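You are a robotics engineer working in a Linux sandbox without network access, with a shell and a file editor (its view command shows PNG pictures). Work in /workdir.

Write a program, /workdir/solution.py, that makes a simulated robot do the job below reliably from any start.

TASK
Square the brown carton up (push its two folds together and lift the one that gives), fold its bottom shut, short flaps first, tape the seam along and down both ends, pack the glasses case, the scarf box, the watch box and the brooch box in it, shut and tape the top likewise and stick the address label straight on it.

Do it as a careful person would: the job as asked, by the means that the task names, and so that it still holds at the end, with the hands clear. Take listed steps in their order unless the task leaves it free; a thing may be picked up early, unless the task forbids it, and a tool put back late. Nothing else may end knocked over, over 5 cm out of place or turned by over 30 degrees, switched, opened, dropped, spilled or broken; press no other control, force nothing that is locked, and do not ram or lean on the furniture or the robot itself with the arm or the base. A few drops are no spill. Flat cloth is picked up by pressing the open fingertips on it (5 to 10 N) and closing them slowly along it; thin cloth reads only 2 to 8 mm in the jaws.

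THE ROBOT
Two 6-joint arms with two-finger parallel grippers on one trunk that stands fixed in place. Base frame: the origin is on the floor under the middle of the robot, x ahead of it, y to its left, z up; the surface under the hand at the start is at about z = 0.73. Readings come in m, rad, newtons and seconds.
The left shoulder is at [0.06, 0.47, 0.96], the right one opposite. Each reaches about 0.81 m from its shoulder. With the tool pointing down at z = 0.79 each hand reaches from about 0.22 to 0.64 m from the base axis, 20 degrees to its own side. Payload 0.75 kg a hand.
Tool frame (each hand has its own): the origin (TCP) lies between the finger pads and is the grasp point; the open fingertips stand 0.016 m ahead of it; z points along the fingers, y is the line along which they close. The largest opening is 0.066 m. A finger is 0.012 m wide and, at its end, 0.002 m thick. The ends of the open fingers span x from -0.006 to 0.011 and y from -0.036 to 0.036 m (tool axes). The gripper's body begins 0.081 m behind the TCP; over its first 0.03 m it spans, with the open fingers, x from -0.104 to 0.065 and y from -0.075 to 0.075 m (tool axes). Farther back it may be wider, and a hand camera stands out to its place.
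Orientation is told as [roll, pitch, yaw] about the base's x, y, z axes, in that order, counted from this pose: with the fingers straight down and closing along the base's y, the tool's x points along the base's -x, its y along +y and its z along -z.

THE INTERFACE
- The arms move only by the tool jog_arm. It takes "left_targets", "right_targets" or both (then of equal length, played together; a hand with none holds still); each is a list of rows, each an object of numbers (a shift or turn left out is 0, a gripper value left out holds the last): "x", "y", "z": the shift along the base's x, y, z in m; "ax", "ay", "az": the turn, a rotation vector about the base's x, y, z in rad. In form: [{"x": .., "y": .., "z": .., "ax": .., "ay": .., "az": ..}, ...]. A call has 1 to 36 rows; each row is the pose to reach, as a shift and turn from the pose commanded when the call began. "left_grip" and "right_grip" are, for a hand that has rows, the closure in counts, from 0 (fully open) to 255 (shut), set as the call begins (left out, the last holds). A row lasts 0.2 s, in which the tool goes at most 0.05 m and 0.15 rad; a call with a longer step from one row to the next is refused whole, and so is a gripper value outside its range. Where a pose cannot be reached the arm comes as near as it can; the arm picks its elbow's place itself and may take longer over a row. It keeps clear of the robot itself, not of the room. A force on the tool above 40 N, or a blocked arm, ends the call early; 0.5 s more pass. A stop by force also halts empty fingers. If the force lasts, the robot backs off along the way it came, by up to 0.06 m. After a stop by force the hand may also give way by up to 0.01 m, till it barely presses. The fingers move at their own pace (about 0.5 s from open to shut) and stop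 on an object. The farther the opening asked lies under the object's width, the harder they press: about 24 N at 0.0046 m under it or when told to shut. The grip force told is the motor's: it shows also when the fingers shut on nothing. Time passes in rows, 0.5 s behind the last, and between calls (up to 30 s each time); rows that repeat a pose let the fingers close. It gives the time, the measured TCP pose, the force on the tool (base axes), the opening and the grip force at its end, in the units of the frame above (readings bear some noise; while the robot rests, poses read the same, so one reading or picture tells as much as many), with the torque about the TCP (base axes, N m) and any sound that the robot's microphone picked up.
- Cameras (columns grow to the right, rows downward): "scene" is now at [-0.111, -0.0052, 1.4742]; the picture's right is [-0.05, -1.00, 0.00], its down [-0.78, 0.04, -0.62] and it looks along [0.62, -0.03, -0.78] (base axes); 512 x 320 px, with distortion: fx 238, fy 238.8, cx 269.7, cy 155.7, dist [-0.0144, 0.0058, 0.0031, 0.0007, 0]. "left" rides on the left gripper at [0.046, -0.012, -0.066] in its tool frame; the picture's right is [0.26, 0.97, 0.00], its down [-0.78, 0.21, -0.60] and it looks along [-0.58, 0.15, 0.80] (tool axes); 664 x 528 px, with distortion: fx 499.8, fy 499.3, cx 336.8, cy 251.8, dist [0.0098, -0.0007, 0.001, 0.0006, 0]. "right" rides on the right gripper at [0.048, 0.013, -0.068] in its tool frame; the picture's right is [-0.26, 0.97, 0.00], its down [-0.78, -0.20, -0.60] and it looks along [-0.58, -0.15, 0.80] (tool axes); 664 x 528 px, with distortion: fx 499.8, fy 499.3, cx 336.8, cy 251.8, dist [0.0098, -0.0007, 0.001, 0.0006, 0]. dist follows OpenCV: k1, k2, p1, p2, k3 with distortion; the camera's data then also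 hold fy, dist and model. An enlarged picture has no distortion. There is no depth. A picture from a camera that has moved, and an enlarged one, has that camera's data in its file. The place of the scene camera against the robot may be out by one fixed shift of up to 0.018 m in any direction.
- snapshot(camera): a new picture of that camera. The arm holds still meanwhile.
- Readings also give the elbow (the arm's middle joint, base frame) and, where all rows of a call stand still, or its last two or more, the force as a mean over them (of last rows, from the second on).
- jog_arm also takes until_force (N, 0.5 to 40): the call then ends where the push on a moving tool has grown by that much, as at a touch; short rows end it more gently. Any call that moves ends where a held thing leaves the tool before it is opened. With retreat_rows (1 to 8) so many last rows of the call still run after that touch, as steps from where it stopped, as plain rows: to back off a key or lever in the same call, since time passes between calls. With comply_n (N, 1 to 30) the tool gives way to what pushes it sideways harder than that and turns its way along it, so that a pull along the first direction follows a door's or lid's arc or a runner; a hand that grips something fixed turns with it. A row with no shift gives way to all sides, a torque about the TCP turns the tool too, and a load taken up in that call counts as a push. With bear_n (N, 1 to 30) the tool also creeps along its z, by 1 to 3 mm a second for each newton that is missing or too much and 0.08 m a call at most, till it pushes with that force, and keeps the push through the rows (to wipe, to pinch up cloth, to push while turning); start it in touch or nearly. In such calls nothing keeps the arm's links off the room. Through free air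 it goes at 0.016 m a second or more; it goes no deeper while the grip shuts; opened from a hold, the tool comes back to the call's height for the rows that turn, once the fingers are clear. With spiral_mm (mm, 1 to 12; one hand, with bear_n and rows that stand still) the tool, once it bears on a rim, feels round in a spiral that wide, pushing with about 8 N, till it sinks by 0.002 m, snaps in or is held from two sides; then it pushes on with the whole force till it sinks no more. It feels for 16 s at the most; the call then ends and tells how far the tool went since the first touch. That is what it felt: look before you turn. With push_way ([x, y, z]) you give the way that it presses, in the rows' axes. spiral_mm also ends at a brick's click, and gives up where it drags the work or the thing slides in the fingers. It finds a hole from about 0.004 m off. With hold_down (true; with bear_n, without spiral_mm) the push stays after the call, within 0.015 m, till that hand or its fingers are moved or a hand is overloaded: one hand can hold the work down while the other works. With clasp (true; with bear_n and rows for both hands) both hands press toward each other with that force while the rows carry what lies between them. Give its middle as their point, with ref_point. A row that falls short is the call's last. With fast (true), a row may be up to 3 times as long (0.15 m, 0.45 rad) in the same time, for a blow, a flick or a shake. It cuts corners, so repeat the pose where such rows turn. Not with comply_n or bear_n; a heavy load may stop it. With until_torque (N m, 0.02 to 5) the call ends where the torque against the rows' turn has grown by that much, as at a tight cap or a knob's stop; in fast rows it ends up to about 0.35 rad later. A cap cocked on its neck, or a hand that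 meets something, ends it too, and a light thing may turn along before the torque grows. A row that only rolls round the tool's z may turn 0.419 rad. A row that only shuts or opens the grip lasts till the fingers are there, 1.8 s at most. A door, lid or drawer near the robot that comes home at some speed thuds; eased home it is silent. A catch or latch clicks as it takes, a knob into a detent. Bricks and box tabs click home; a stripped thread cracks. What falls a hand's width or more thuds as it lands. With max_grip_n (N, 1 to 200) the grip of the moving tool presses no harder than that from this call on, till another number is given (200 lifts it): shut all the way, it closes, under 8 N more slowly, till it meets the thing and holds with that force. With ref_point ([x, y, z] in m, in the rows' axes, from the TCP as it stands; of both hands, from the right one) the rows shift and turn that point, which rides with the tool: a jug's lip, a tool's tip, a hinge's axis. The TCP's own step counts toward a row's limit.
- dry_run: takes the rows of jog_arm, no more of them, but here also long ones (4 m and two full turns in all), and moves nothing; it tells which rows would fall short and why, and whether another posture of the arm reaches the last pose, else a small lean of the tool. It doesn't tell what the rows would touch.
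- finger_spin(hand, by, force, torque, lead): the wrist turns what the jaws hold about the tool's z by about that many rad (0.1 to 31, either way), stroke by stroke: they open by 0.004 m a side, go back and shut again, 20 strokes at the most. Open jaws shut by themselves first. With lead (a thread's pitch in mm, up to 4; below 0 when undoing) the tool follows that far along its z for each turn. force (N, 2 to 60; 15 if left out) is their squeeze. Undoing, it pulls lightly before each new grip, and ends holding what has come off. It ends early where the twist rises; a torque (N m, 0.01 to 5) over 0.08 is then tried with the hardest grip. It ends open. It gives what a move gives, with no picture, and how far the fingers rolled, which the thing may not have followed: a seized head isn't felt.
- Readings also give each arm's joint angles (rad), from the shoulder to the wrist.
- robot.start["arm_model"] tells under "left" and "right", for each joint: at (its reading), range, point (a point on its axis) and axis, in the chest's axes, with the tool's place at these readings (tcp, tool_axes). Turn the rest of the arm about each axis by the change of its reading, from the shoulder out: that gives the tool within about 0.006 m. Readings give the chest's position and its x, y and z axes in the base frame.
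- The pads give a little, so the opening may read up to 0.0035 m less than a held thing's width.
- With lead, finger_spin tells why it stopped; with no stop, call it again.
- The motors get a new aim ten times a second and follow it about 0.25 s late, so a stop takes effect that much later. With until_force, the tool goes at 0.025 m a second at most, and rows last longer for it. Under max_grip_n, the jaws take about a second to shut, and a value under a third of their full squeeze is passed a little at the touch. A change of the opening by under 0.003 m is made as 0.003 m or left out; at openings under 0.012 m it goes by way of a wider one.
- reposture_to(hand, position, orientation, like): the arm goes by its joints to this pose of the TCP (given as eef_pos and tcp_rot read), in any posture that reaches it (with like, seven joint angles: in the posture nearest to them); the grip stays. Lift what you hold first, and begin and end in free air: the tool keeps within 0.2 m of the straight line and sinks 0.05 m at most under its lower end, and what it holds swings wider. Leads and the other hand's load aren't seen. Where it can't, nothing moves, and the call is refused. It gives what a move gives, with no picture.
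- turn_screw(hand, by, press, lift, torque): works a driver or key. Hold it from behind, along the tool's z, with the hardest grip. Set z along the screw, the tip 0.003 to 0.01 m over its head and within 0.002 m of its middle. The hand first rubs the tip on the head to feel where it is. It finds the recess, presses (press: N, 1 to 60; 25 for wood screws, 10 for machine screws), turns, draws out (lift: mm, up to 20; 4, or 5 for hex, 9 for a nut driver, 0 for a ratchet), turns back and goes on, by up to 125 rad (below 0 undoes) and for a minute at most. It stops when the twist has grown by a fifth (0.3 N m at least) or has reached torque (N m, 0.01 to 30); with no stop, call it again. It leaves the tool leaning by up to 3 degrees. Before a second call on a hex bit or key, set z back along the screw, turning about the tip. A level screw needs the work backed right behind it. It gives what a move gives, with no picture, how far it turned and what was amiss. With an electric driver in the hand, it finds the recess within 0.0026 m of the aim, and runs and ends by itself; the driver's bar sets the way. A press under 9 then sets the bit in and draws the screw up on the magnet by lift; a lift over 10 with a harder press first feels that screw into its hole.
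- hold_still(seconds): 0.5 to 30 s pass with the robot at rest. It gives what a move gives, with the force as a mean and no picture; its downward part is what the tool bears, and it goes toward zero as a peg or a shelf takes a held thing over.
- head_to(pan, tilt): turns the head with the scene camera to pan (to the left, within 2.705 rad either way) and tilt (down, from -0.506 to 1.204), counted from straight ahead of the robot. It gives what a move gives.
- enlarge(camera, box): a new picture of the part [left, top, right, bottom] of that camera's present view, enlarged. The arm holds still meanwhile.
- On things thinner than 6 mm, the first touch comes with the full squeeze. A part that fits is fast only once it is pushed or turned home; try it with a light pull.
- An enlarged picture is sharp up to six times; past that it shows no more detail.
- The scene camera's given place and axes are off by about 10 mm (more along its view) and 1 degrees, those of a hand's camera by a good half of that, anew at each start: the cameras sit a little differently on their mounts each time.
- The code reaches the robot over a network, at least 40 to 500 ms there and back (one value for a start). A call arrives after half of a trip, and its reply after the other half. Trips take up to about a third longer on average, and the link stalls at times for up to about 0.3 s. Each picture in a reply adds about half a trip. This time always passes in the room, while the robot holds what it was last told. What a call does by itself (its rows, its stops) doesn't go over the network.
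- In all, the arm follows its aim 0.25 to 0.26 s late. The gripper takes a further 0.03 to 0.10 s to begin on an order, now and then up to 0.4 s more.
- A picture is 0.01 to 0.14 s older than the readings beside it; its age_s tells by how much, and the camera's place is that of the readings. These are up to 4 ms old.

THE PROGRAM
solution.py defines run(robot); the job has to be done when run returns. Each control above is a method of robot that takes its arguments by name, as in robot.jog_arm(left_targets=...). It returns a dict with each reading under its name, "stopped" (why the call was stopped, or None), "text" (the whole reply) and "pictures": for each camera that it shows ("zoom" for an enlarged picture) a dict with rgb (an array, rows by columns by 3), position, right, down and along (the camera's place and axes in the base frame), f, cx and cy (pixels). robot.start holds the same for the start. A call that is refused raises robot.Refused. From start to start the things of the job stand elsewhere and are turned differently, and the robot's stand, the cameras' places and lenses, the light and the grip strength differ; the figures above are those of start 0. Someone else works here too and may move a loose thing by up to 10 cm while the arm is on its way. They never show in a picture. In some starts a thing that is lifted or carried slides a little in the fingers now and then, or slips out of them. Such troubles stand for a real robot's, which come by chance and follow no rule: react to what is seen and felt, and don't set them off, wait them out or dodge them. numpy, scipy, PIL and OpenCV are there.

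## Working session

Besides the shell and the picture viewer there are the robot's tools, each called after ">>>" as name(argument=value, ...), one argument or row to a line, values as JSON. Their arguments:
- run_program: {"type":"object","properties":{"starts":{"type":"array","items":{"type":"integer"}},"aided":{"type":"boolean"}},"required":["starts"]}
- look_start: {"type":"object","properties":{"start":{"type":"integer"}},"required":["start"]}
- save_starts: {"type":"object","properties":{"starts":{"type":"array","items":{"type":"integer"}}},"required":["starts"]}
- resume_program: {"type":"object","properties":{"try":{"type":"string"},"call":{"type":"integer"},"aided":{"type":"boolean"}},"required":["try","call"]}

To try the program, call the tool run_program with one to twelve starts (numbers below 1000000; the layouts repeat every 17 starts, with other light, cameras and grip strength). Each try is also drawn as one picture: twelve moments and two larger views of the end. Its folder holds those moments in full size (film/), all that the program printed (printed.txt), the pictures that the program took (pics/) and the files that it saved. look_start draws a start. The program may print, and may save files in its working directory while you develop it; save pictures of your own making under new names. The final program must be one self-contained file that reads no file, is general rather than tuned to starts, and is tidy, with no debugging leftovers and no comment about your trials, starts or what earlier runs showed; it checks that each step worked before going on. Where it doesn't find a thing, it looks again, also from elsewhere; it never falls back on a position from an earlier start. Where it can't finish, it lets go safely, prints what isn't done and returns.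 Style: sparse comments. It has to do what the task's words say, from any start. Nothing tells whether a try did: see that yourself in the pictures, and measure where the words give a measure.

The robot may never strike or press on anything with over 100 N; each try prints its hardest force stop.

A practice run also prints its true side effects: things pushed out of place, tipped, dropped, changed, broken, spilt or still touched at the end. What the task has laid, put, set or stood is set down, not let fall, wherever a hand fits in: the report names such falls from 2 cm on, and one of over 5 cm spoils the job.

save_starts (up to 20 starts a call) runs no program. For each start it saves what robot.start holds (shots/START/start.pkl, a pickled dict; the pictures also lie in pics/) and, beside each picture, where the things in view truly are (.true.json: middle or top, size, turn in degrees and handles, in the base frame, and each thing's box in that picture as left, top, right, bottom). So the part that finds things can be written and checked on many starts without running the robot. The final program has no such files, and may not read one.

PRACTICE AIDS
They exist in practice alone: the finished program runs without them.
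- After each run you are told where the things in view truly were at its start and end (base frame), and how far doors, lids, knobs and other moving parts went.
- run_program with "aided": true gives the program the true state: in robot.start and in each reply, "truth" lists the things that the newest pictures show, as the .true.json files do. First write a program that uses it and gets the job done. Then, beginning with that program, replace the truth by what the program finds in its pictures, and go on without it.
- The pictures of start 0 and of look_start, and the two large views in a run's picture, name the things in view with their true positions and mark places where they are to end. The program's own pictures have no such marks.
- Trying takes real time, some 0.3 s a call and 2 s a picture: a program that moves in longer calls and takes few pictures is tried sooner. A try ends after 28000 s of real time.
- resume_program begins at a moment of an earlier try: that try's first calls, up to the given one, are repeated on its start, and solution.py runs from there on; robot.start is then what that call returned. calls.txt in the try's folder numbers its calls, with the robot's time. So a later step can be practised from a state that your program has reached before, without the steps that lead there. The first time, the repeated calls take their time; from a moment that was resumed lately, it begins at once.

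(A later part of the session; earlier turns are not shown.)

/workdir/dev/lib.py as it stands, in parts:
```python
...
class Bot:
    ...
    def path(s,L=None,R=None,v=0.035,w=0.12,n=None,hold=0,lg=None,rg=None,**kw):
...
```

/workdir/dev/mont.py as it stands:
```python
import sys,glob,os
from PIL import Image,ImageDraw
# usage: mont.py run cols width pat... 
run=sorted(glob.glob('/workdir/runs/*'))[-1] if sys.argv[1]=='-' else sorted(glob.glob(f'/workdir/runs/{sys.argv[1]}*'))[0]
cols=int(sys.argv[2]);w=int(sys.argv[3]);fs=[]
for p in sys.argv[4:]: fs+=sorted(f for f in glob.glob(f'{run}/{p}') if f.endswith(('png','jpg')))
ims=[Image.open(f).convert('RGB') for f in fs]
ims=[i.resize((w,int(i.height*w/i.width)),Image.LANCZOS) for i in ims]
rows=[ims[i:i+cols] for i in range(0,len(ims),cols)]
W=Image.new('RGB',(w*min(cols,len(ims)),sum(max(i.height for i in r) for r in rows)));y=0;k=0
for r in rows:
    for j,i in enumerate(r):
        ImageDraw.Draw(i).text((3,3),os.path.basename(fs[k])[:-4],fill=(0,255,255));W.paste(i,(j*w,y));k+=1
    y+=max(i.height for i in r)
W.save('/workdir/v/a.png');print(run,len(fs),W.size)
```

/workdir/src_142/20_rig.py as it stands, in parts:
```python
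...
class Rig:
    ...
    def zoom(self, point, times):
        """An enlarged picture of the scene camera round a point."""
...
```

>>> run_program(
  starts=[111,120,121,122,123,124,125,126,127,128,129,130],
)

```text
start 111: the program ran to its end; ended at 1180 s after 656 calls; force stops 0; side effects: none; picture: runs/142_start111/film.png
truly, at the start (base frame, m): brown carton middle [0.421, -0.106, 0.732], turned -63.0 degrees; glasses case middle [0.422, 0.194, 0.748], turned -94.0 degrees; brown carton inside top [0.381, -0.126, 0.818], turned -63.0 degrees; scarf box middle [0.526, 0.178, 0.745], turned 94.0 degrees; watch box middle [0.317, 0.079, 0.75], turned 25.0 degrees; brooch box middle [0.319, 0.221, 0.744], turned -66.0 degrees; address label middle [0.616, 0.109, 0.805], turned -83.0 degrees; brown carton left bottom flap middle [0.325, -0.115, 0.739], turned to 0.0 degrees (shut 90.0, open 0.0); brown carton front bottom flap middle [0.338, -0.148, 0.732], turned to 0.0 degrees (shut 90.0, open 0.0); brown carton left wall middle [0.405, -0.074, 0.739], turned to 2.0 degrees (shut 90.0, open 0.0); brown carton left top flap middle [0.486, -0.034, 0.739], turned to 0.0 degrees (shut 90.0, open 0.0); brown carton back bottom flap middle [0.414, -0.3, 0.742], turned to 0.0 degrees (shut 90.0, open 0.0); brown carton back wall middle [0.498, -0.257, 0.742], turned to 178.0 degrees (shut 90.0, open 0.0); brown carton front top flap middle [0.505, -0.063, 0.732], turned to 0.0 degrees (shut 90.0, open 0.0); phone bridge middle [0.517, 0.345, 0.747], turned -90.0 degrees; label feeder middle [0.642, 0.112, 0.767], turned -83.0 degrees
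truly, at the end (base frame, m): brown carton middle [0.392, -0.242, 0.782], turned 154.0 degrees; brown carton inside top [0.43, -0.164, 0.738], turned 154.0 degrees; scarf box middle [0.376, -0.178, 0.752], turned -26.0 degrees; address label middle [0.446, -0.123, 0.835], turned -114.0 degrees; battery pack middle [0.342, 0.54, 0.753], turned -86.0 degrees; side rail middle [0.517, 0.512, 0.747], turned -90.0 degrees; light bar middle [0.517, 0.461, 0.752], turned 0.0 degrees; side rail middle [0.517, 0.562, 0.747], turned -90.0 degrees; light bar middle [0.517, 0.409, 0.752], turned 0.0 degrees; bar rest middle [0.517, 0.45, 0.736], turned -90.0 degrees; purple turntable middle [0.332, 0.705, 0.739], turned -90.0 degrees; orange t-shirt middle [0.54, -0.759, 0.76], its own corners (two of the hem, then the upper outer ends) [[0.553, -0.793, 0.737], [0.557, -0.766, 0.731], [0.625, -0.701, 0.731], [0.439, -0.787, 0.731]], the middle of its top edge [0.522, -0.715, 0.732], 21% lying open; phone bridge middle [0.517, 0.345, 0.747], turned -90.0 degrees; red tape gun middle [0.52, -0.475, 0.759], turned 18.0 degrees
truly, parts that move: brown carton left bottom flap turns from 90 (shut) to 0 (open) degrees: 0 at the start, 0 to 147.7 on the way, 89.7 at the end; brown carton front bottom flap turns from 90 (shut) to 0 (open) degrees: 0 at the start, -0.4 to 90.3 on the way, 90 at the end; brown carton left wall turns from 90 (shut) to 0 (open) degrees: 2 at the start, 2 to 135 on the way, 88.2 at the end; brown carton left top flap turns from 90 (shut) to 0 (open) degrees: 0 at the start, 0 to 124.7 on the way, 90 at the end; brown carton back bottom flap turns from 90 (shut) to 0 (open) degrees: 0 at the start, -0.1 to 90.3 on the way, 90 at the end; brown carton back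 wall turns from 90 (shut) to 0 (open) degrees: 178 at the start, 45 to 178 on the way, 91.8 at the end; brown carton front top flap turns from 90 (shut) to 0 (open) degrees: 0 at the start, -83.5 to 90.3 on the way, 90.1 at the end; brown carton back top flap turns from 90 (shut) to 0 (open) degrees: 0 at the start, -81.8 to 90.3 on the way, 90.2 at the end
Squaring again: stopped in row 19 (right hand): the arm was blocked (hand on something outside); the commanded pose is now the measured one
The carton is packed, taped and labelled.

start 120: the program ran to its end; ended at 429 s after 205 calls; force stops 0; side effects: none; picture: runs/142_start120/film.png
truly, at the start (base frame, m): brown carton middle [0.437, -0.145, 0.732], turned -90.0 degrees; glasses case middle [0.403, 0.105, 0.748], turned -89.0 degrees; brown carton inside top [0.392, -0.145, 0.818], turned -90.0 degrees; scarf box middle [0.487, 0.105, 0.745], turned -92.0 degrees; watch box middle [0.303, 0.233, 0.75], turned -132.0 degrees; brooch box middle [0.282, 0.145, 0.744], turned -100.0 degrees; address label middle [0.6, 0.115, 0.805], turned -90.0 degrees; brown carton left bottom flap middle [0.347, -0.11, 0.739], turned to 0.0 degrees (shut 90.0, open 0.0); brown carton front bottom flap middle [0.343, -0.145, 0.732], turned to 0.0 degrees (shut 90.0, open 0.0); brown carton left wall middle [0.437, -0.11, 0.739], turned to 2.0 degrees (shut 90.0, open 0.0); brown carton back bottom flap middle [0.343, -0.315, 0.742], turned to 0.0 degrees (shut 90.0, open 0.0); phone bridge middle [0.517, 0.295, 0.747], turned -90.0 degrees; brown carton left top flap middle [0.527, -0.11, 0.739], turned to 0.0 degrees (shut 90.0, open 0.0); brown carton front top flap middle [0.531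, -0.145, 0.732], turned to 0.0 degrees (shut 90.0, open 0.0); brown carton back wall middle [0.437, -0.315, 0.742], turned to 178.0 degrees (shut 90.0, open 0.0); label feeder middle [0.626, 0.115, 0.767], turned -90.0 degrees
truly, at the end (base frame, m): brown carton middle [0.304, -0.242, 0.866], turned -19.0 degrees; glasses case middle [0.401, 0.108, 0.748], turned -90.0 degrees; brown carton inside top [0.333, -0.16, 0.911], turned -19.0 degrees; scarf box middle [0.487, 0.105, 0.745], turned -92.0 degrees; watch box middle [0.303, 0.233, 0.75], turned -132.0 degrees; brooch box middle [0.282, 0.145, 0.744], turned -100.0 degrees; address label middle [0.6, 0.115, 0.805], turned -90.0 degrees; battery pack middle [0.342, 0.49, 0.753], turned -86.0 degrees; red tape gun middle [0.451, -0.566, 0.759], turned 10.0 degrees; purple turntable middle [0.332, 0.655, 0.739], turned -90.0 degrees; side rail middle [0.517, 0.512, 0.747], turned -90.0 degrees; side rail middle [0.517, 0.462, 0.747], turned -90.0 degrees; light bar middle [0.517, 0.411, 0.752], turned 0.0 degrees; bar rest middle [0.517, 0.4, 0.736], turned -90.0 degrees; light bar middle [0.517, 0.359, 0.752], turned 0.0 degrees; orange t-shirt middle [0.54, -0.809, 0.76], its own corners (two of the hem, then the upper outer ends) [[0.553, -0.843, 0.737], [0.557, -0.816, 0.731], [0.625, -0.751, 0.731], [0.439, -0.837, 0.731]], the middle of its top edge [0.522, -0.765, 0.732], 21% lying open
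truly, parts that move: brown carton left bottom flap turns from 90 (shut) to 0 (open) degrees: 0 at the start, 0 to 4 on the way, 3.7 at the end; brown carton front bottom flap turns from 90 (shut) to 0 (open) degrees: 0 at the start, -1.5 to 0 on the way, -1.3 at the end; brown carton left wall turns from 90 (shut) to 0 (open) degrees: 2 at the start, 2 to 135 on the way, 63.1 at the end; brown carton back bottom flap turns from 90 (shut) to 0 (open) degrees: 0 at the start, -1 to 0.3 on the way, -1 at the end; brown carton left top flap turns from 90 (shut) to 0 (open) degrees: 0 at the start, 0 to 0 on the way, 0 at the end; brown carton front top flap turns from 90 (shut) to 0 (open) degrees: 0 at the start, 0 to 1.4 on the way, 1.3 at the end; brown carton back wall turns from 90 (shut) to 0 (open) degrees: 178 at the start, 45 to 178 on the way, 116.9 at the end; brown carton right bottom flap turns from 90 (shut) to 0 (open) degrees: -0 at the start, -0 to 1.5 on the way, 1.3 at the end
Trouble: the carton is not seen as it should be
Trouble: the carton is not seen as it should be
Trouble: the carton is not seen as it should be
Not done: turn it for taping; shut and tape the bottom; turn it upright; spread the top's long flaps; pack the four things; turn it for taping; fold the top's short flaps; shut and tape the top; stick the label on

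start 121: the program ran to its end; ended at 1393 s after 719 calls; force stops 0; side effects: none; picture: runs/142_start121/film.png
truly, at the start (base frame, m): brown carton middle [0.438, -0.085, 0.732], turned -83.0 degrees; glasses case middle [0.473, 0.186, 0.748], turned -87.0 degrees; brown carton inside top [0.393, -0.09, 0.818], turned -83.0 degrees; scarf box middle [0.594, 0.141, 0.745], turned 84.0 degrees; watch box middle [0.358, 0.124, 0.75], turned -149.0 degrees; brooch box middle [0.435, 0.317, 0.744], turned -166.0 degrees; address label middle [0.686, 0.183, 0.805], turned -101.0 degrees; brown carton left bottom flap middle [0.344, -0.061, 0.739], turned to 0.0 degrees (shut 90.0, open 0.0); brown carton front bottom flap middle [0.344, -0.096, 0.732], turned to 0.0 degrees (shut 90.0, open 0.0); brown carton left wall middle [0.433, -0.05, 0.739], turned to 2.0 degrees (shut 90.0, open 0.0); brown carton back bottom flap middle [0.364, -0.265, 0.742], turned to 0.0 degrees (shut 90.0, open 0.0); brown carton left top flap middle [0.523, -0.04, 0.739], turned to 0.0 degrees (shut 90.0, open 0.0); brown carton front top flap middle [0.531, -0.074, 0.732], turned to 0.0 degrees (shut 90.0, open 0.0); brown carton back wall middle [0.458, -0.254, 0.742], turned to 178.0 degrees (shut 90.0, open 0.0); phone bridge middle [0.567, 0.345, 0.747], turned -90.0 degrees; brown carton back top flap middle [0.551, -0.243, 0.742], turned to 0.0 degrees (shut 90.0, open 0.0)
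truly, at the end (base frame, m): brown carton middle [0.381, -0.238, 0.782], turned 153.0 degrees; scarf box middle [0.368, -0.179, 0.752], turned 155.0 degrees; address label middle [0.436, -0.117, 0.835], turned -117.0 degrees; battery pack middle [0.392, 0.54, 0.753], turned -86.0 degrees; purple turntable middle [0.382, 0.705, 0.739], turned -90.0 degrees; side rail middle [0.567, 0.512, 0.747], turned -90.0 degrees; light bar middle [0.567, 0.461, 0.752], turned 0.0 degrees; side rail middle [0.567, 0.562, 0.747], turned -90.0 degrees; light bar middle [0.567, 0.409, 0.752], turned 0.0 degrees; bar rest middle [0.567, 0.45, 0.736], turned -90.0 degrees; phone bridge middle [0.567, 0.345, 0.747], turned -90.0 degrees; orange t-shirt middle [0.59, -0.759, 0.76], its own corners (two of the hem, then the upper outer ends) [[0.603, -0.793, 0.737], [0.607, -0.766, 0.731], [0.675, -0.701, 0.731], [0.489, -0.787, 0.731]], the middle of its top edge [0.572, -0.715, 0.732], 21% lying open; red tape gun middle [0.531, -0.446, 0.759], turned 24.0 degrees
truly, parts that move: brown carton left bottom flap turns from 90 (shut) to 0 (open) degrees: 0 at the start, 0 to 145.8 on the way, 89.7 at the end; brown carton front bottom flap turns from 90 (shut) to 0 (open) degrees: 0 at the start, -1.5 to 90.3 on the way, 90 at the end; brown carton left wall turns from 90 (shut) to 0 (open) degrees: 2 at the start, 2 to 135 on the way, 88 at the end; brown carton back bottom flap turns from 90 (shut) to 0 (open) degrees: 0 at the start, -1.5 to 90.3 on the way, 90 at the end; brown carton left top flap turns from 90 (shut) to 0 (open) degrees: 0 at the start, -1.4 to 126.2 on the way, 90 at the end; brown carton front top flap turns from 90 (shut) to 0 (open) degrees: 0 at the start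, -85.3 to 90.3 on the way, 90.1 at the end; brown carton back wall turns from 90 (shut) to 0 (open) degrees: 178 at the start, 45 to 178 on the way, 92 at the end; brown carton back top flap turns from 90 (shut) to 0 (open) degrees: 0 at the start, -79.6 to 90.3 on the way, 90.3 at the end
The carton is packed, taped and labelled.

start 122: the program ran to its end; ended at 1238 s after 661 calls; force stops 0; side effects: none; picture: runs/142_start122/film.png
truly, at the start (base frame, m): brown carton middle [0.487, -0.145, 0.732], turned -90.0 degrees; glasses case middle [0.453, 0.105, 0.748], turned -89.0 degrees; brown carton inside top [0.442, -0.145, 0.818], turned -90.0 degrees; scarf box middle [0.537, 0.105, 0.745], turned -92.0 degrees; watch box middle [0.367, 0.055, 0.75], turned -88.0 degrees; brooch box middle [0.39, 0.233, 0.744], turned 113.0 degrees; address label middle [0.65, 0.115, 0.805], turned -90.0 degrees; brown carton left bottom flap middle [0.397, -0.11, 0.739], turned to 0.0 degrees (shut 90.0, open 0.0); brown carton front bottom flap middle [0.393, -0.145, 0.732], turned to 0.0 degrees (shut 90.0, open 0.0); brown carton left wall middle [0.487, -0.11, 0.739], turned to 2.0 degrees (shut 90.0, open 0.0); brown carton back bottom flap middle [0.393, -0.315, 0.742], turned to 0.0 degrees (shut 90.0, open 0.0); phone bridge middle [0.567, 0.295, 0.747], turned -90.0 degrees; brown carton back wall middle [0.487, -0.315, 0.742], turned to 178.0 degrees (shut 90.0, open 0.0); brown carton left top flap middle [0.577, -0.11, 0.739], turned to 0.0 degrees (shut 90.0, open 0.0); light bar middle [0.567, 0.359, 0.752], turned 0.0 degrees; brown carton front top flap middle [0.581, -0.145, 0.732], turned to 0.0 degrees (shut 90.0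, open 0.0)
truly, at the end (base frame, m): brown carton middle [0.396, -0.234, 0.782], turned 153.0 degrees; brown carton inside top [0.435, -0.157, 0.738], turned 153.0 degrees; scarf box middle [0.38, -0.172, 0.752], turned -26.0 degrees; address label middle [0.452, -0.116, 0.835], turned -116.0 degrees; battery pack middle [0.392, 0.49, 0.753], turned -86.0 degrees; purple turntable middle [0.382, 0.655, 0.739], turned -90.0 degrees; red tape gun middle [0.518, -0.561, 0.759], turned 9.0 degrees; side rail middle [0.567, 0.512, 0.747], turned -90.0 degrees; side rail middle [0.567, 0.462, 0.747], turned -90.0 degrees; light bar middle [0.567, 0.411, 0.752], turned 0.0 degrees; bar rest middle [0.567, 0.4, 0.736], turned -90.0 degrees; light bar middle [0.567, 0.359, 0.752], turned 0.0 degrees; phone bridge middle [0.567, 0.295, 0.747], turned -90.0 degrees; orange t-shirt middle [0.59, -0.809, 0.76], its own corners (two of the hem, then the upper outer ends) [[0.603, -0.843, 0.737], [0.607, -0.816, 0.731], [0.675, -0.751, 0.731], [0.489, -0.837, 0.731]], the middle of its top edge [0.572, -0.765, 0.732], 21% lying open
truly, parts that move: brown carton left bottom flap turns from 90 (shut) to 0 (open) degrees: 0 at the start, 0 to 147.7 on the way, 89.7 at the end; brown carton front bottom flap turns from 90 (shut) to 0 (open) degrees: 0 at the start, -7.6 to 90.3 on the way, 90 at the end; brown carton left wall turns from 90 (shut) to 0 (open) degrees: 2 at the start, 2 to 135 on the way, 88 at the end; brown carton back bottom flap turns from 90 (shut) to 0 (open) degrees: 0 at the start, -8.3 to 90.3 on the way, 90 at the end; brown carton back wall turns from 90 (shut) to 0 (open) degrees: 178 at the start, 45 to 178 on the way, 92 at the end; brown carton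 left top flap turns from 90 (shut) to 0 (open) degrees: 0 at the start, -1.5 to 126.1 on the way, 90 at the end; brown carton front top flap turns from 90 (shut) to 0 (open) degrees: 0 at the start, -82.6 to 90.3 on the way, 90.1 at the end; brown carton right bottom flap turns from 90 (shut) to 0 (open) degrees: -0 at the start, -0 to 147.6 on the way, 89.9 at the end
Packing on: stopped in row 5 (right hand): the held thing left the tool; the commanded pose is now the measured one
The carton is packed, taped and labelled.

start 123: the program ran to its end; ended at 1317 s after 622 calls; force stops 0; side effects: none; picture: runs/142_start123/film.png
truly, at the start (base frame, m): brown carton middle [0.379, -0.094, 0.732], turned -95.0 degrees; glasses case middle [0.4, 0.134, 0.748], turned -91.0 degrees; brown carton inside top [0.335, -0.09, 0.818], turned -95.0 degrees; scarf box middle [0.497, 0.223, 0.745], turned 97.0 degrees; watch box middle [0.313, 0.092, 0.75], turned -47.0 degrees; brooch box middle [0.367, 0.29, 0.744], turned 105.0 degrees; address label middle [0.609, 0.095, 0.805], turned -60.0 degrees; brown carton left wall middle [0.382, -0.059, 0.739], turned to 2.0 degrees (shut 90.0, open 0.0); brown carton left bottom flap middle [0.293, -0.051, 0.739], turned to 0.0 degrees (shut 90.0, open 0.0); brown carton front bottom flap middle [0.286, -0.085, 0.732], turned to 0.0 degrees (shut 90.0, open 0.0); brown carton back wall middle [0.363, -0.264, 0.742], turned to 178.0 degrees (shut 90.0, open 0.0); brown carton back bottom flap middle [0.269, -0.255, 0.742], turned to 0.0 degrees (shut 90.0, open 0.0); brown carton left top flap middle [0.472, -0.068, 0.739], turned to 0.0 degrees (shut 90.0, open 0.0); brown carton front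 top flap middle [0.472, -0.103, 0.732], turned to 0.0 degrees (shut 90.0, open 0.0); brown carton back top flap middle [0.456, -0.272, 0.742], turned to 0.0 degrees (shut 90.0, open 0.0); phone bridge middle [0.517, 0.345, 0.747], turned -90.0 degrees
truly, at the end (base frame, m): brown carton middle [0.387, -0.235, 0.782], turned 153.0 degrees; scarf box middle [0.369, -0.172, 0.752], turned -27.0 degrees; address label middle [0.445, -0.12, 0.835], turned -117.0 degrees; battery pack middle [0.342, 0.54, 0.753], turned -86.0 degrees; side rail middle [0.517, 0.512, 0.747], turned -90.0 degrees; light bar middle [0.517, 0.461, 0.752], turned 0.0 degrees; side rail middle [0.517, 0.562, 0.747], turned -90.0 degrees; purple turntable middle [0.332, 0.705, 0.739], turned -90.0 degrees; light bar middle [0.517, 0.409, 0.752], turned 0.0 degrees; bar rest middle [0.517, 0.45, 0.736], turned -90.0 degrees; orange t-shirt middle [0.54, -0.759, 0.76], its own corners (two of the hem, then the upper outer ends) [[0.553, -0.793, 0.737], [0.557, -0.766, 0.731], [0.625, -0.701, 0.731], [0.439, -0.787, 0.731]], the middle of its top edge [0.522, -0.715, 0.732], 21% lying open; phone bridge middle [0.517, 0.345, 0.747], turned -90.0 degrees; red tape gun middle [0.55, -0.468, 0.759], turned 17.0 degrees
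truly, parts that move: brown carton left wall turns from 90 (shut) to 0 (open) degrees: 2 at the start, 2 to 135 on the way, 88 at the end; brown carton left bottom flap turns from 90 (shut) to 0 (open) degrees: 0 at the start, 0 to 148.4 on the way, 89.7 at the end; brown carton front bottom flap turns from 90 (shut) to 0 (open) degrees: 0 at the start, -0.4 to 90.3 on the way, 90 at the end; brown carton back wall turns from 90 (shut) to 0 (open) degrees: 178 at the start, 45 to 178 on the way, 92 at the end; brown carton back bottom flap turns from 90 (shut) to 0 (open) degrees: 0 at the start, 0 to 90.3 on the way, 90 at the end; brown carton left top flap turns from 90 (shut) to 0 (open) degrees: 0 at the start, 0 to 126.2 on the way, 90 at the end; brown carton front top flap turns from 90 (shut) to 0 (open) degrees: 0 at the start, -82.6 to 90.3 on the way, 90 at the end; brown carton back top flap turns from 90 (shut) to 0 (open) degrees: 0 at the start, -83.4 to 90.3 on the way, 90.2 at the end
Packing on: stopped in row 5 (left hand): the held thing left the tool; the commanded pose is now the measured one
The carton is packed, taped and labelled.

start 124: the program ran to its end; ended at 1389 s after 798 calls; force stops 0; side effects: none; picture: runs/142_start124/film.png
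truly, at the start (base frame, m): brown carton middle [0.487, -0.145, 0.732], turned -90.0 degrees; glasses case middle [0.453, 0.105, 0.748], turned -89.0 degrees; brown carton inside top [0.442, -0.145, 0.818], turned -90.0 degrees; scarf box middle [0.537, 0.105, 0.745], turned -92.0 degrees; watch box middle [0.367, 0.055, 0.75], turned -88.0 degrees; brooch box middle [0.369, 0.221, 0.744], turned -39.0 degrees; address label middle [0.65, 0.115, 0.805], turned -90.0 degrees; brown carton back bottom flap middle [0.393, -0.315, 0.742], turned to 0.0 degrees (shut 90.0, open 0.0); brown carton back wall middle [0.487, -0.315, 0.742], turned to 178.0 degrees (shut 90.0, open 0.0); brown carton front bottom flap middle [0.393, -0.145, 0.732], turned to 0.0 degrees (shut 90.0, open 0.0); brown carton left bottom flap middle [0.397, -0.11, 0.739], turned to 0.0 degrees (shut 90.0, open 0.0); brown carton left wall middle [0.487, -0.11, 0.739], turned to 2.0 degrees (shut 90.0, open 0.0); brown carton back top flap middle [0.581, -0.315, 0.742], turned to 0.0 degrees (shut 90.0, open 0.0); brown carton front top flap middle [0.581, -0.145, 0.732], turned to 0.0 degrees (shut 90.0, open 0.0); brown carton left top flap middle [0.577, -0.11, 0.739], turned to 0.0 degrees (shut 90.0, open 0.0); phone bridge middle [0.567, 0.295, 0.747], turned -90.0 degrees
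truly, at the end (base frame, m): brown carton middle [0.387, -0.241, 0.782], turned 155.0 degrees; brown carton inside top [0.424, -0.163, 0.738], turned 155.0 degrees; scarf box middle [0.368, -0.18, 0.752], turned -25.0 degrees; address label middle [0.438, -0.123, 0.835], turned -114.0 degrees; battery pack middle [0.392, 0.49, 0.753], turned -86.0 degrees; purple turntable middle [0.382, 0.655, 0.739], turned -90.0 degrees; side rail middle [0.567, 0.512, 0.747], turned -90.0 degrees; side rail middle [0.567, 0.462, 0.747], turned -90.0 degrees; red tape gun middle [0.516, -0.566, 0.759], turned 10.0 degrees; light bar middle [0.567, 0.411, 0.752], turned 0.0 degrees; bar rest middle [0.567, 0.4, 0.736], turned -90.0 degrees; light bar middle [0.567, 0.359, 0.752], turned 0.0 degrees; phone bridge middle [0.567, 0.295, 0.747], turned -90.0 degrees; orange t-shirt middle [0.59, -0.809, 0.76], its own corners (two of the hem, then the upper outer ends) [[0.604, -0.843, 0.737], [0.607, -0.816, 0.731], [0.675, -0.751, 0.731], [0.489, -0.837, 0.731]], the middle of its top edge [0.572, -0.765, 0.732], 21% lying open
truly, parts that move: brown carton back bottom flap turns from 90 (shut) to 0 (open) degrees: 0 at the start, 0 to 90.3 on the way, 90 at the end; brown carton back wall turns from 90 (shut) to 0 (open) degrees: 178 at the start, 45 to 178 on the way, 91.8 at the end; brown carton front bottom flap turns from 90 (shut) to 0 (open) degrees: 0 at the start, -0.5 to 90.3 on the way, 90 at the end; brown carton left bottom flap turns from 90 (shut) to 0 (open) degrees: 0 at the start, 0 to 148.1 on the way, 89.7 at the end; brown carton left wall turns from 90 (shut) to 0 (open) degrees: 2 at the start, 2 to 135 on the way, 88.2 at the end; brown carton back top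 flap turns from 90 (shut) to 0 (open) degrees: 0 at the start, -83.7 to 90.3 on the way, 90.3 at the end; brown carton front top flap turns from 90 (shut) to 0 (open) degrees: 0 at the start, -81.8 to 90.3 on the way, 90 at the end; brown carton left top flap turns from 90 (shut) to 0 (open) degrees: 0 at the start, -1.5 to 124.6 on the way, 90 at the end
Trouble: stopped in row 4 (right hand): the held thing left the tool; the commanded pose is now the measured one
The carton is packed, taped and labelled.

start 125: the program ran to its end; ended at 1657 s after 963 calls; force stops 0; side effects: none; picture: runs/142_start125/film.png
truly, at the start (base frame, m): brown carton middle [0.487, -0.145, 0.732], turned -90.0 degrees; glasses case middle [0.453, 0.105, 0.748], turned -89.0 degrees; brown carton inside top [0.442, -0.145, 0.818], turned -90.0 degrees; scarf box middle [0.554, 0.086, 0.745], turned -89.0 degrees; watch box middle [0.367, 0.055, 0.75], turned -88.0 degrees; brooch box middle [0.336, 0.226, 0.744], turned 38.0 degrees; address label middle [0.65, 0.115, 0.805], turned -90.0 degrees; slotted post middle [0.467, 0.89, 0.817], turned -90.0 degrees; slotted post middle [0.527, 0.89, 0.817], turned -90.0 degrees; purple turntable middle [0.382, 0.655, 0.739], turned -90.0 degrees; slotted post middle [0.587, 0.89, 0.817], turned -90.0 degrees; post holder middle [0.557, 0.89, 0.741], turned -90.0 degrees; brown carton left bottom flap middle [0.397, -0.11, 0.739], turned to 0.0 degrees (shut 90.0, open 0.0); brown carton front bottom flap middle [0.393, -0.145, 0.732], turned to 0.0 degrees (shut 90.0, open 0.0); brown carton left wall middle [0.487, -0.11, 0.739], turned to 2.0 degrees (shut 90.0, open 0.0); battery pack middle [0.392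, 0.49, 0.753], turned -86.0 degrees
truly, at the end (base frame, m): brown carton middle [0.377, -0.234, 0.782], turned 153.0 degrees; brown carton inside top [0.416, -0.157, 0.738], turned 153.0 degrees; scarf box middle [0.365, -0.178, 0.752], turned 154.0 degrees; address label middle [0.437, -0.115, 0.835], turned -114.0 degrees; battery pack middle [0.392, 0.49, 0.753], turned -86.0 degrees; purple turntable middle [0.382, 0.655, 0.739], turned -90.0 degrees; side rail middle [0.567, 0.512, 0.747], turned -90.0 degrees; side rail middle [0.567, 0.462, 0.747], turned -90.0 degrees; red tape gun middle [0.522, -0.574, 0.759], turned 10.0 degrees; light bar middle [0.567, 0.411, 0.752], turned 0.0 degrees; bar rest middle [0.567, 0.4, 0.736], turned -90.0 degrees; light bar middle [0.567, 0.359, 0.752], turned 0.0 degrees; phone bridge middle [0.567, 0.295, 0.747], turned -90.0 degrees; orange t-shirt middle [0.59, -0.809, 0.76], its own corners (two of the hem, then the upper outer ends) [[0.604, -0.843, 0.737], [0.607, -0.816, 0.731], [0.675, -0.751, 0.731], [0.489, -0.837, 0.731]], the middle of its top edge [0.572, -0.765, 0.732], 21% lying open
truly, parts that move: brown carton left bottom flap turns from 90 (shut) to 0 (open) degrees: 0 at the start, 0 to 147.8 on the way, 89.7 at the end; brown carton front bottom flap turns from 90 (shut) to 0 (open) degrees: 0 at the start, -1.5 to 90.3 on the way, 90 at the end; brown carton left wall turns from 90 (shut) to 0 (open) degrees: 2 at the start, 2 to 135 on the way, 88 at the end; brown carton right bottom flap turns from 90 (shut) to 0 (open) degrees: -0 at the start, -0 to 148.4 on the way, 89.9 at the end; brown carton left top flap turns from 90 (shut) to 0 (open) degrees: 0 at the start, -1.3 to 126.2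 on the way, 90 at the end; brown carton front top flap turns from 90 (shut) to 0 (open) degrees: 0 at the start, -86.4 to 90.3 on the way, 90.1 at the end; brown carton back bottom flap turns from 90 (shut) to 0 (open) degrees: 0 at the start, -1.5 to 90.3 on the way, 90 at the end; brown carton back wall turns from 90 (shut) to 0 (open) degrees: 178 at the start, 45 to 178 on the way, 92 at the end
The carton is packed, taped and labelled.

start 126: the program ran to its end; ended at 1236 s after 637 calls; force stops 0; side effects: none; picture: runs/142_start126/film.png
truly, at the start (base frame, m): glasses case middle [0.357, 0.093, 0.748], turned -89.0 degrees; brown carton inside top [0.258, -0.192, 0.818], turned -76.0 degrees; scarf box middle [0.433, 0.112, 0.745], turned -85.0 degrees; watch box middle [0.274, 0.158, 0.75], turned 4.0 degrees; brooch box middle [0.34, 0.301, 0.744], turned -82.0 degrees; address label middle [0.531, 0.078, 0.805], turned -76.0 degrees; label feeder middle [0.556, 0.084, 0.767], turned -76.0 degrees; brown carton left wall middle [0.293, -0.147, 0.739], turned to 2.0 degrees (shut 90.0, open 0.0); brown carton left top flap middle [0.38, -0.126, 0.739], turned to 0.0 degrees (shut 90.0, open 0.0); brown carton front top flap middle [0.392, -0.159, 0.732], turned to 0.0 degrees (shut 90.0, open 0.0); brown carton left bottom flap middle [0.205, -0.169, 0.739], turned to 0.0 degrees (shut 90.0, open 0.0); phone bridge middle [0.467, 0.295, 0.747], turned -90.0 degrees; brown carton back wall middle [0.342, -0.347, 0.742], turned to 178.0 degrees (shut 90.0, open 0.0); brown carton back top flap middle [0.433, -0.324, 0.742], turned to 0.0 degrees (shut 90.0, open 0.0); light bar middle [0.467, 0.359, 0.752], turned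 0.0 degrees; brown carton back bottom flap middle [0.251, -0.369, 0.742], turned to 0.0 degrees (shut 90.0, open 0.0)
truly, at the end (base frame, m): brown carton middle [0.418, -0.248, 0.782], turned 155.0 degrees; scarf box middle [0.401, -0.185, 0.752], turned 156.0 degrees; address label middle [0.531, 0.078, 0.805], turned -76.0 degrees; battery pack middle [0.292, 0.49, 0.753], turned -86.0 degrees; side rail middle [0.467, 0.512, 0.747], turned -90.0 degrees; side rail middle [0.467, 0.462, 0.747], turned -90.0 degrees; purple turntable middle [0.282, 0.655, 0.739], turned -90.0 degrees; light bar middle [0.467, 0.411, 0.752], turned 0.0 degrees; red tape gun middle [0.432, -0.524, 0.759], turned 16.0 degrees; bar rest middle [0.467, 0.4, 0.736], turned -90.0 degrees; light bar middle [0.467, 0.359, 0.752], turned 0.0 degrees; orange t-shirt middle [0.49, -0.809, 0.76], its own corners (two of the hem, then the upper outer ends) [[0.504, -0.843, 0.737], [0.507, -0.816, 0.731], [0.575, -0.751, 0.731], [0.389, -0.837, 0.731]], the middle of its top edge [0.472, -0.765, 0.732], 21% lying open; phone bridge middle [0.467, 0.295, 0.747], turned -90.0 degrees; slotted post middle [0.367, 0.89, 0.817], turned -90.0 degrees
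truly, parts that move: brown carton left wall turns from 90 (shut) to 0 (open) degrees: 2 at the start, 2 to 135 on the way, 88.1 at the end; brown carton left top flap turns from 90 (shut) to 0 (open) degrees: 0 at the start, -1.4 to 123.8 on the way, 89.9 at the end; brown carton front top flap turns from 90 (shut) to 0 (open) degrees: 0 at the start, -82.3 to 90.3 on the way, 90.1 at the end; brown carton left bottom flap turns from 90 (shut) to 0 (open) degrees: 0 at the start, 0 to 147.9 on the way, 89.7 at the end; brown carton back wall turns from 90 (shut) to 0 (open) degrees: 178 at the start, 45 to 178 on the way, 91.9 at the end; brown carton back top flap turns from 90 (shut) to 0 (open) degrees: 0 at the start, -82.7 to 90.3 on the way, 90.1 at the end; brown carton back bottom flap turns from 90 (shut) to 0 (open) degrees: 0 at the start, -1.1 to 90.3 on the way, 90 at the end; brown carton front bottom flap turns from 90 (shut) to 0 (open) degrees: 0 at the start, -1.1 to 90.3 on the way, 90 at the end
Trouble: the roller does not come to bear on the carton
Trouble: the left hand cannot reach [ 0.48 -0.1   0.85]
Trouble: the left hand cannot reach [ 0.48 -0.1   0.85]
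Not done: shut and tape the top; stick the label on

start 127: the program ran to its end; ended at 1313 s after 654 calls; force stops 0; side effects: none; picture: runs/142_start127/film.png
truly, at the start (base frame, m): brown carton middle [0.487, -0.145, 0.732], turned -90.0 degrees; glasses case middle [0.451, 0.083, 0.748], turned 80.0 degrees; brown carton inside top [0.442, -0.145, 0.818], turned -90.0 degrees; scarf box middle [0.565, 0.132, 0.745], turned 87.0 degrees; watch box middle [0.367, 0.055, 0.75], turned -88.0 degrees; brooch box middle [0.34, 0.246, 0.744], turned -116.0 degrees; address label middle [0.65, 0.115, 0.805], turned -90.0 degrees; brown carton left bottom flap middle [0.397, -0.11, 0.739], turned to 0.0 degrees (shut 90.0, open 0.0); brown carton front bottom flap middle [0.393, -0.145, 0.732], turned to 0.0 degrees (shut 90.0, open 0.0); brown carton left wall middle [0.487, -0.11, 0.739], turned to 2.0 degrees (shut 90.0, open 0.0); brown carton back bottom flap middle [0.393, -0.315, 0.742], turned to 0.0 degrees (shut 90.0, open 0.0); purple turntable middle [0.382, 0.655, 0.739], turned -90.0 degrees; brown carton back wall middle [0.487, -0.315, 0.742], turned to 178.0 degrees (shut 90.0, open 0.0); slotted post middle [0.467, 0.89, 0.817], turned -90.0 degrees; brown carton left top flap middle [0.577, -0.11, 0.739], turned to 0.0 degrees (shut 90.0, open 0.0); brown carton front top flap middle [0.581, -0.145, 0.732], turned to 0.0 degrees (shut 90.0, open 0.0)
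truly, at the end (base frame, m): brown carton middle [0.388, -0.232, 0.782], turned 152.0 degrees; brown carton inside top [0.428, -0.155, 0.738], turned 152.0 degrees; scarf box middle [0.37, -0.166, 0.752], turned 153.0 degrees; address label middle [0.45, -0.117, 0.835], turned -116.0 degrees; battery pack middle [0.392, 0.49, 0.753], turned -86.0 degrees; purple turntable middle [0.382, 0.655, 0.739], turned -90.0 degrees; red tape gun middle [0.508, -0.565, 0.759], turned 10.0 degrees; side rail middle [0.567, 0.512, 0.747], turned -90.0 degrees; side rail middle [0.567, 0.462, 0.747], turned -90.0 degrees; light bar middle [0.567, 0.411, 0.752], turned 0.0 degrees; bar rest middle [0.567, 0.4, 0.736], turned -90.0 degrees; light bar middle [0.567, 0.359, 0.752], turned 0.0 degrees; phone bridge middle [0.567, 0.295, 0.747], turned -90.0 degrees; orange t-shirt middle [0.59, -0.809, 0.76], its own corners (two of the hem, then the upper outer ends) [[0.603, -0.843, 0.737], [0.607, -0.816, 0.731], [0.675, -0.751, 0.731], [0.489, -0.837, 0.731]], the middle of its top edge [0.572, -0.765, 0.732], 21% lying open
truly, parts that move: brown carton left bottom flap turns from 90 (shut) to 0 (open) degrees: 0 at the start, 0 to 148 on the way, 89.7 at the end; brown carton front bottom flap turns from 90 (shut) to 0 (open) degrees: 0 at the start, -1.4 to 90.3 on the way, 90 at the end; brown carton left wall turns from 90 (shut) to 0 (open) degrees: 2 at the start, 2 to 135 on the way, 88 at the end; brown carton back bottom flap turns from 90 (shut) to 0 (open) degrees: 0 at the start, -1.2 to 90.3 on the way, 90 at the end; brown carton back wall turns from 90 (shut) to 0 (open) degrees: 178 at the start, 45 to 178 on the way, 92 at the end; brown carton left top flap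 turns from 90 (shut) to 0 (open) degrees: 0 at the start, -1.5 to 126.2 on the way, 90 at the end; brown carton front top flap turns from 90 (shut) to 0 (open) degrees: 0 at the start, -83.2 to 90.3 on the way, 90 at the end; brown carton right bottom flap turns from 90 (shut) to 0 (open) degrees: -0 at the start, -0 to 147.8 on the way, 89.7 at the end
The carton is packed, taped and labelled.

start 128: the program ran to its end; ended at 1217 s after 662 calls; force stops 0; side effects: none; picture: runs/142_start128/film.png
truly, at the start (base frame, m): brown carton middle [0.421, -0.106, 0.732], turned -63.0 degrees; glasses case middle [0.422, 0.194, 0.748], turned -94.0 degrees; brown carton inside top [0.381, -0.126, 0.818], turned -63.0 degrees; scarf box middle [0.526, 0.178, 0.745], turned 94.0 degrees; watch box middle [0.317, 0.079, 0.75], turned 25.0 degrees; brooch box middle [0.319, 0.221, 0.744], turned -66.0 degrees; address label middle [0.616, 0.109, 0.805], turned -83.0 degrees; brown carton left bottom flap middle [0.325, -0.115, 0.739], turned to 0.0 degrees (shut 90.0, open 0.0); brown carton front bottom flap middle [0.338, -0.148, 0.732], turned to 0.0 degrees (shut 90.0, open 0.0); brown carton left wall middle [0.405, -0.074, 0.739], turned to 2.0 degrees (shut 90.0, open 0.0); brown carton back bottom flap middle [0.414, -0.3, 0.742], turned to 0.0 degrees (shut 90.0, open 0.0); brown carton left top flap middle [0.486, -0.034, 0.739], turned to 0.0 degrees (shut 90.0, open 0.0); brown carton front top flap middle [0.505, -0.063, 0.732], turned to 0.0 degrees (shut 90.0, open 0.0); brown carton back wall middle [0.498, -0.257, 0.742], turned to 178.0 degrees (shut 90.0, open 0.0); brown carton back top flap middle [0.582, -0.215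, 0.742], turned to 0.0 degrees (shut 90.0, open 0.0); phone bridge middle [0.517, 0.345, 0.747], turned -90.0 degrees
truly, at the end (base frame, m): brown carton middle [0.389, -0.249, 0.782], turned 157.0 degrees; brown carton inside top [0.423, -0.169, 0.738], turned 157.0 degrees; scarf box middle [0.368, -0.188, 0.752], turned -22.0 degrees; address label middle [0.437, -0.123, 0.835], turned -111.0 degrees; battery pack middle [0.342, 0.54, 0.753], turned -86.0 degrees; side rail middle [0.517, 0.512, 0.747], turned -90.0 degrees; light bar middle [0.517, 0.461, 0.752], turned 0.0 degrees; side rail middle [0.517, 0.562, 0.747], turned -90.0 degrees; light bar middle [0.517, 0.409, 0.752], turned 0.0 degrees; purple turntable middle [0.332, 0.705, 0.739], turned -90.0 degrees; bar rest middle [0.517, 0.45, 0.736], turned -90.0 degrees; orange t-shirt middle [0.54, -0.759, 0.76], its own corners (two of the hem, then the upper outer ends) [[0.553, -0.793, 0.737], [0.557, -0.766, 0.731], [0.625, -0.701, 0.731], [0.439, -0.787, 0.731]], the middle of its top edge [0.522, -0.715, 0.732], 21% lying open; phone bridge middle [0.517, 0.345, 0.747], turned -90.0 degrees; red tape gun middle [0.521, -0.475, 0.759], turned 19.0 degrees
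truly, parts that move: brown carton left bottom flap turns from 90 (shut) to 0 (open) degrees: 0 at the start, 0 to 147.8 on the way, 89.7 at the end; brown carton front bottom flap turns from 90 (shut) to 0 (open) degrees: 0 at the start, -1.5 to 90.3 on the way, 90 at the end; brown carton left wall turns from 90 (shut) to 0 (open) degrees: 2 at the start, 2 to 135 on the way, 87.9 at the end; brown carton back bottom flap turns from 90 (shut) to 0 (open) degrees: 0 at the start, -1.5 to 90.3 on the way, 90 at the end; brown carton left top flap turns from 90 (shut) to 0 (open) degrees: 0 at the start, 0 to 126.1 on the way, 90 at the end; brown carton front top flap turns from 90 (shut) to 0 (open) degrees: 0 at the start, -83.8 to 90.3 on the way, 90.1 at the end; brown carton back wall turns from 90 (shut) to 0 (open) degrees: 178 at the start, 45 to 178 on the way, 92.1 at the end; brown carton back top flap turns from 90 (shut) to 0 (open) degrees: 0 at the start, -83.7 to 90.3 on the way, 90.2 at the end
The carton is packed, taped and labelled.

start 129: the program ran to its end; ended at 1269 s after 706 calls; force stops 0; side effects: none; picture: runs/142_start129/film.png
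truly, at the start (base frame, m): brown carton middle [0.475, -0.123, 0.732], turned -88.0 degrees; glasses case middle [0.405, 0.118, 0.748], turned -89.0 degrees; brown carton inside top [0.43, -0.125, 0.818], turned -88.0 degrees; scarf box middle [0.506, 0.125, 0.745], turned -87.0 degrees; watch box middle [0.312, 0.148, 0.75], turned -97.0 degrees; brooch box middle [0.47, 0.27, 0.744], turned 126.0 degrees; address label middle [0.632, 0.179, 0.805], turned -73.0 degrees; brown carton left bottom flap middle [0.383, -0.091, 0.739], turned to 0.0 degrees (shut 90.0, open 0.0); brown carton front bottom flap middle [0.381, -0.126, 0.732], turned to 0.0 degrees (shut 90.0, open 0.0); brown carton left wall middle [0.473, -0.088, 0.739], turned to 2.0 degrees (shut 90.0, open 0.0); brown carton back bottom flap middle [0.386, -0.296, 0.742], turned to 0.0 degrees (shut 90.0, open 0.0); brown carton left top flap middle [0.563, -0.085, 0.739], turned to 0.0 degrees (shut 90.0, open 0.0); brown carton back wall middle [0.48, -0.293, 0.742], turned to 178.0 degrees (shut 90.0, open 0.0); brown carton front top flap middle [0.568, -0.12, 0.732], turned to 0.0 degrees (shut 90.0, open 0.0); brown carton back top flap middle [0.574, -0.29, 0.742], turned to 0.0 degrees (shut 90.0, open 0.0); phone bridge middle [0.517, 0.345, 0.747], turned -90.0 degrees
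truly, at the end (base frame, m): brown carton middle [0.392, -0.233, 0.782], turned 157.0 degrees; brooch box middle [0.517, -0.152, 0.751], turned 64.0 degrees; address label middle [0.441, -0.113, 0.835], turned -112.0 degrees; battery pack middle [0.342, 0.54, 0.753], turned -86.0 degrees; side rail middle [0.517, 0.512, 0.747], turned -90.0 degrees; light bar middle [0.517, 0.461, 0.752], turned 0.0 degrees; side rail middle [0.517, 0.562, 0.747], turned -90.0 degrees; light bar middle [0.517, 0.409, 0.752], turned 0.0 degrees; purple turntable middle [0.332, 0.705, 0.739], turned -90.0 degrees; bar rest middle [0.517, 0.45, 0.736], turned -90.0 degrees; red tape gun middle [0.49, -0.506, 0.759], turned 13.0 degrees; orange t-shirt middle [0.54, -0.759, 0.76], its own corners (two of the hem, then the upper outer ends) [[0.554, -0.793, 0.737], [0.557, -0.766, 0.731], [0.625, -0.701, 0.731], [0.439, -0.787, 0.731]], the middle of its top edge [0.522, -0.715, 0.732], 21% lying open; phone bridge middle [0.517, 0.345, 0.747], turned -90.0 degrees
truly, parts that move: brown carton left bottom flap turns from 90 (shut) to 0 (open) degrees: 0 at the start, 0 to 147.6 on the way, 89.7 at the end; brown carton front bottom flap turns from 90 (shut) to 0 (open) degrees: 0 at the start, -1.5 to 90.3 on the way, 90 at the end; brown carton left wall turns from 90 (shut) to 0 (open) degrees: 2 at the start, 2 to 135 on the way, 89.1 at the end; brown carton back bottom flap turns from 90 (shut) to 0 (open) degrees: 0 at the start, -1.5 to 90.4 on the way, 90 at the end; brown carton left top flap turns from 90 (shut) to 0 (open) degrees: 0 at the start, 0 to 126.2 on the way, 90 at the end; brown carton back wall turns from 90 (shut) to 0 (open) degrees: 178 at the start, 45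 to 178 on the way, 90.9 at the end; brown carton front top flap turns from 90 (shut) to 0 (open) degrees: 0 at the start, -83.8 to 90.3 on the way, 90 at the end; brown carton back top flap turns from 90 (shut) to 0 (open) degrees: 0 at the start, -82.9 to 90.3 on the way, 90.2 at the end
The carton is packed, taped and labelled.

start 130: the program ran to its end; ended at 1300 s after 668 calls; force stops 0; side effects: none; picture: runs/142_start130/film.png
truly, at the start (base frame, m): brown carton middle [0.487, -0.145, 0.732], turned -90.0 degrees; glasses case middle [0.448, 0.16, 0.748], turned 99.0 degrees; brown carton inside top [0.442, -0.145, 0.818], turned -90.0 degrees; scarf box middle [0.549, 0.12, 0.745], turned -71.0 degrees; watch box middle [0.34, 0.099, 0.75], turned -162.0 degrees; brooch box middle [0.35, 0.181, 0.744], turned 118.0 degrees; address label middle [0.65, 0.115, 0.805], turned -90.0 degrees; purple turntable middle [0.382, 0.655, 0.739], turned -90.0 degrees; brown carton left bottom flap middle [0.397, -0.11, 0.739], turned to 0.0 degrees (shut 90.0, open 0.0); brown carton front bottom flap middle [0.393, -0.145, 0.732], turned to 0.0 degrees (shut 90.0, open 0.0); slotted post middle [0.527, 0.89, 0.817], turned -90.0 degrees; battery pack middle [0.392, 0.49, 0.753], turned -86.0 degrees; brown carton left wall middle [0.487, -0.11, 0.739], turned to 2.0 degrees (shut 90.0, open 0.0); brown carton back bottom flap middle [0.393, -0.315, 0.742], turned to 0.0 degrees (shut 90.0, open 0.0); slotted post middle [0.587, 0.89, 0.817], turned -90.0 degrees; brown carton back wall middle [0.487, -0.315, 0.742], turned to 178.0 degrees (shut 90.0, open 0.0)
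truly, at the end (base frame, m): brown carton middle [0.38, -0.212, 0.782], turned 153.0 degrees; scarf box middle [0.364, -0.15, 0.752], turned 154.0 degrees; address label middle [0.438, -0.094, 0.835], turned -115.0 degrees; battery pack middle [0.392, 0.49, 0.753], turned -86.0 degrees; purple turntable middle [0.382, 0.655, 0.739], turned -90.0 degrees; red tape gun middle [0.513, -0.564, 0.759], turned 9.0 degrees; side rail middle [0.567, 0.512, 0.747], turned -90.0 degrees; side rail middle [0.567, 0.462, 0.747], turned -90.0 degrees; light bar middle [0.567, 0.411, 0.752], turned 0.0 degrees; bar rest middle [0.567, 0.4, 0.736], turned -90.0 degrees; light bar middle [0.567, 0.359, 0.752], turned 0.0 degrees; orange t-shirt middle [0.59, -0.809, 0.76], its own corners (two of the hem, then the upper outer ends) [[0.604, -0.843, 0.737], [0.607, -0.816, 0.731], [0.675, -0.751, 0.731], [0.489, -0.837, 0.731]], the middle of its top edge [0.572, -0.765, 0.732], 21% lying open; phone bridge middle [0.567, 0.295, 0.747], turned -90.0 degrees
truly, parts that move: brown carton left bottom flap turns from 90 (shut) to 0 (open) degrees: 0 at the start, 0 to 148.3 on the way, 89.7 at the end; brown carton front bottom flap turns from 90 (shut) to 0 (open) degrees: 0 at the start, -11.5 to 90.3 on the way, 90 at the end; brown carton left wall turns from 90 (shut) to 0 (open) degrees: 2 at the start, 2 to 135 on the way, 88.2 at the end; brown carton back bottom flap turns from 90 (shut) to 0 (open) degrees: 0 at the start, -7.6 to 90.3 on the way, 90 at the end; brown carton back wall turns from 90 (shut) to 0 (open) degrees: 178 at the start, 45 to 178 on the way, 91.8 at the end; brown carton right bottom flap turns from 90 (shut) to 0 (open) degrees: -0 at the start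, -0 to 148.1 on the way, 89.7 at the end; brown carton left top flap turns from 90 (shut) to 0 (open) degrees: 0 at the start, -0.1 to 126.2 on the way, 90 at the end; brown carton front top flap turns from 90 (shut) to 0 (open) degrees: 0 at the start, -83.2 to 90.3 on the way, 90 at the end
Trouble: the left hand cannot reach [ 0.46 -0.15  0.91]
The carton is packed, taped and labelled.
```

```bash
cd /workdir; ls runs/142_start120/pics | grep zoom.png | tr '\n' ' ' | sed 's/_zoom.png//g'; python - <<'E'
import glob,os,subprocess
z=sorted(glob.glob('/workdir/runs/142_start120/pics/*zoom.png'))
z=[f for f in z if int(os.path.basename(f)[:3])>95][:20]
subprocess.run(['python','dev/mont.py','142_start120','4','330']+['pics/'+os.path.basename(f) for f in z])
E
```

```text
007 008 048 050 051 052 053 054 055 056 057 060 075 077 097 098 102 113 115 128 129 131 132 138 139 142 143 149 150 152 153 159 160 162 163 178 179 182 183 189 190 192 193 207 208 210 211 225 226 229 230 /workdir/runs/142_start120 20 (1320, 1030)
```

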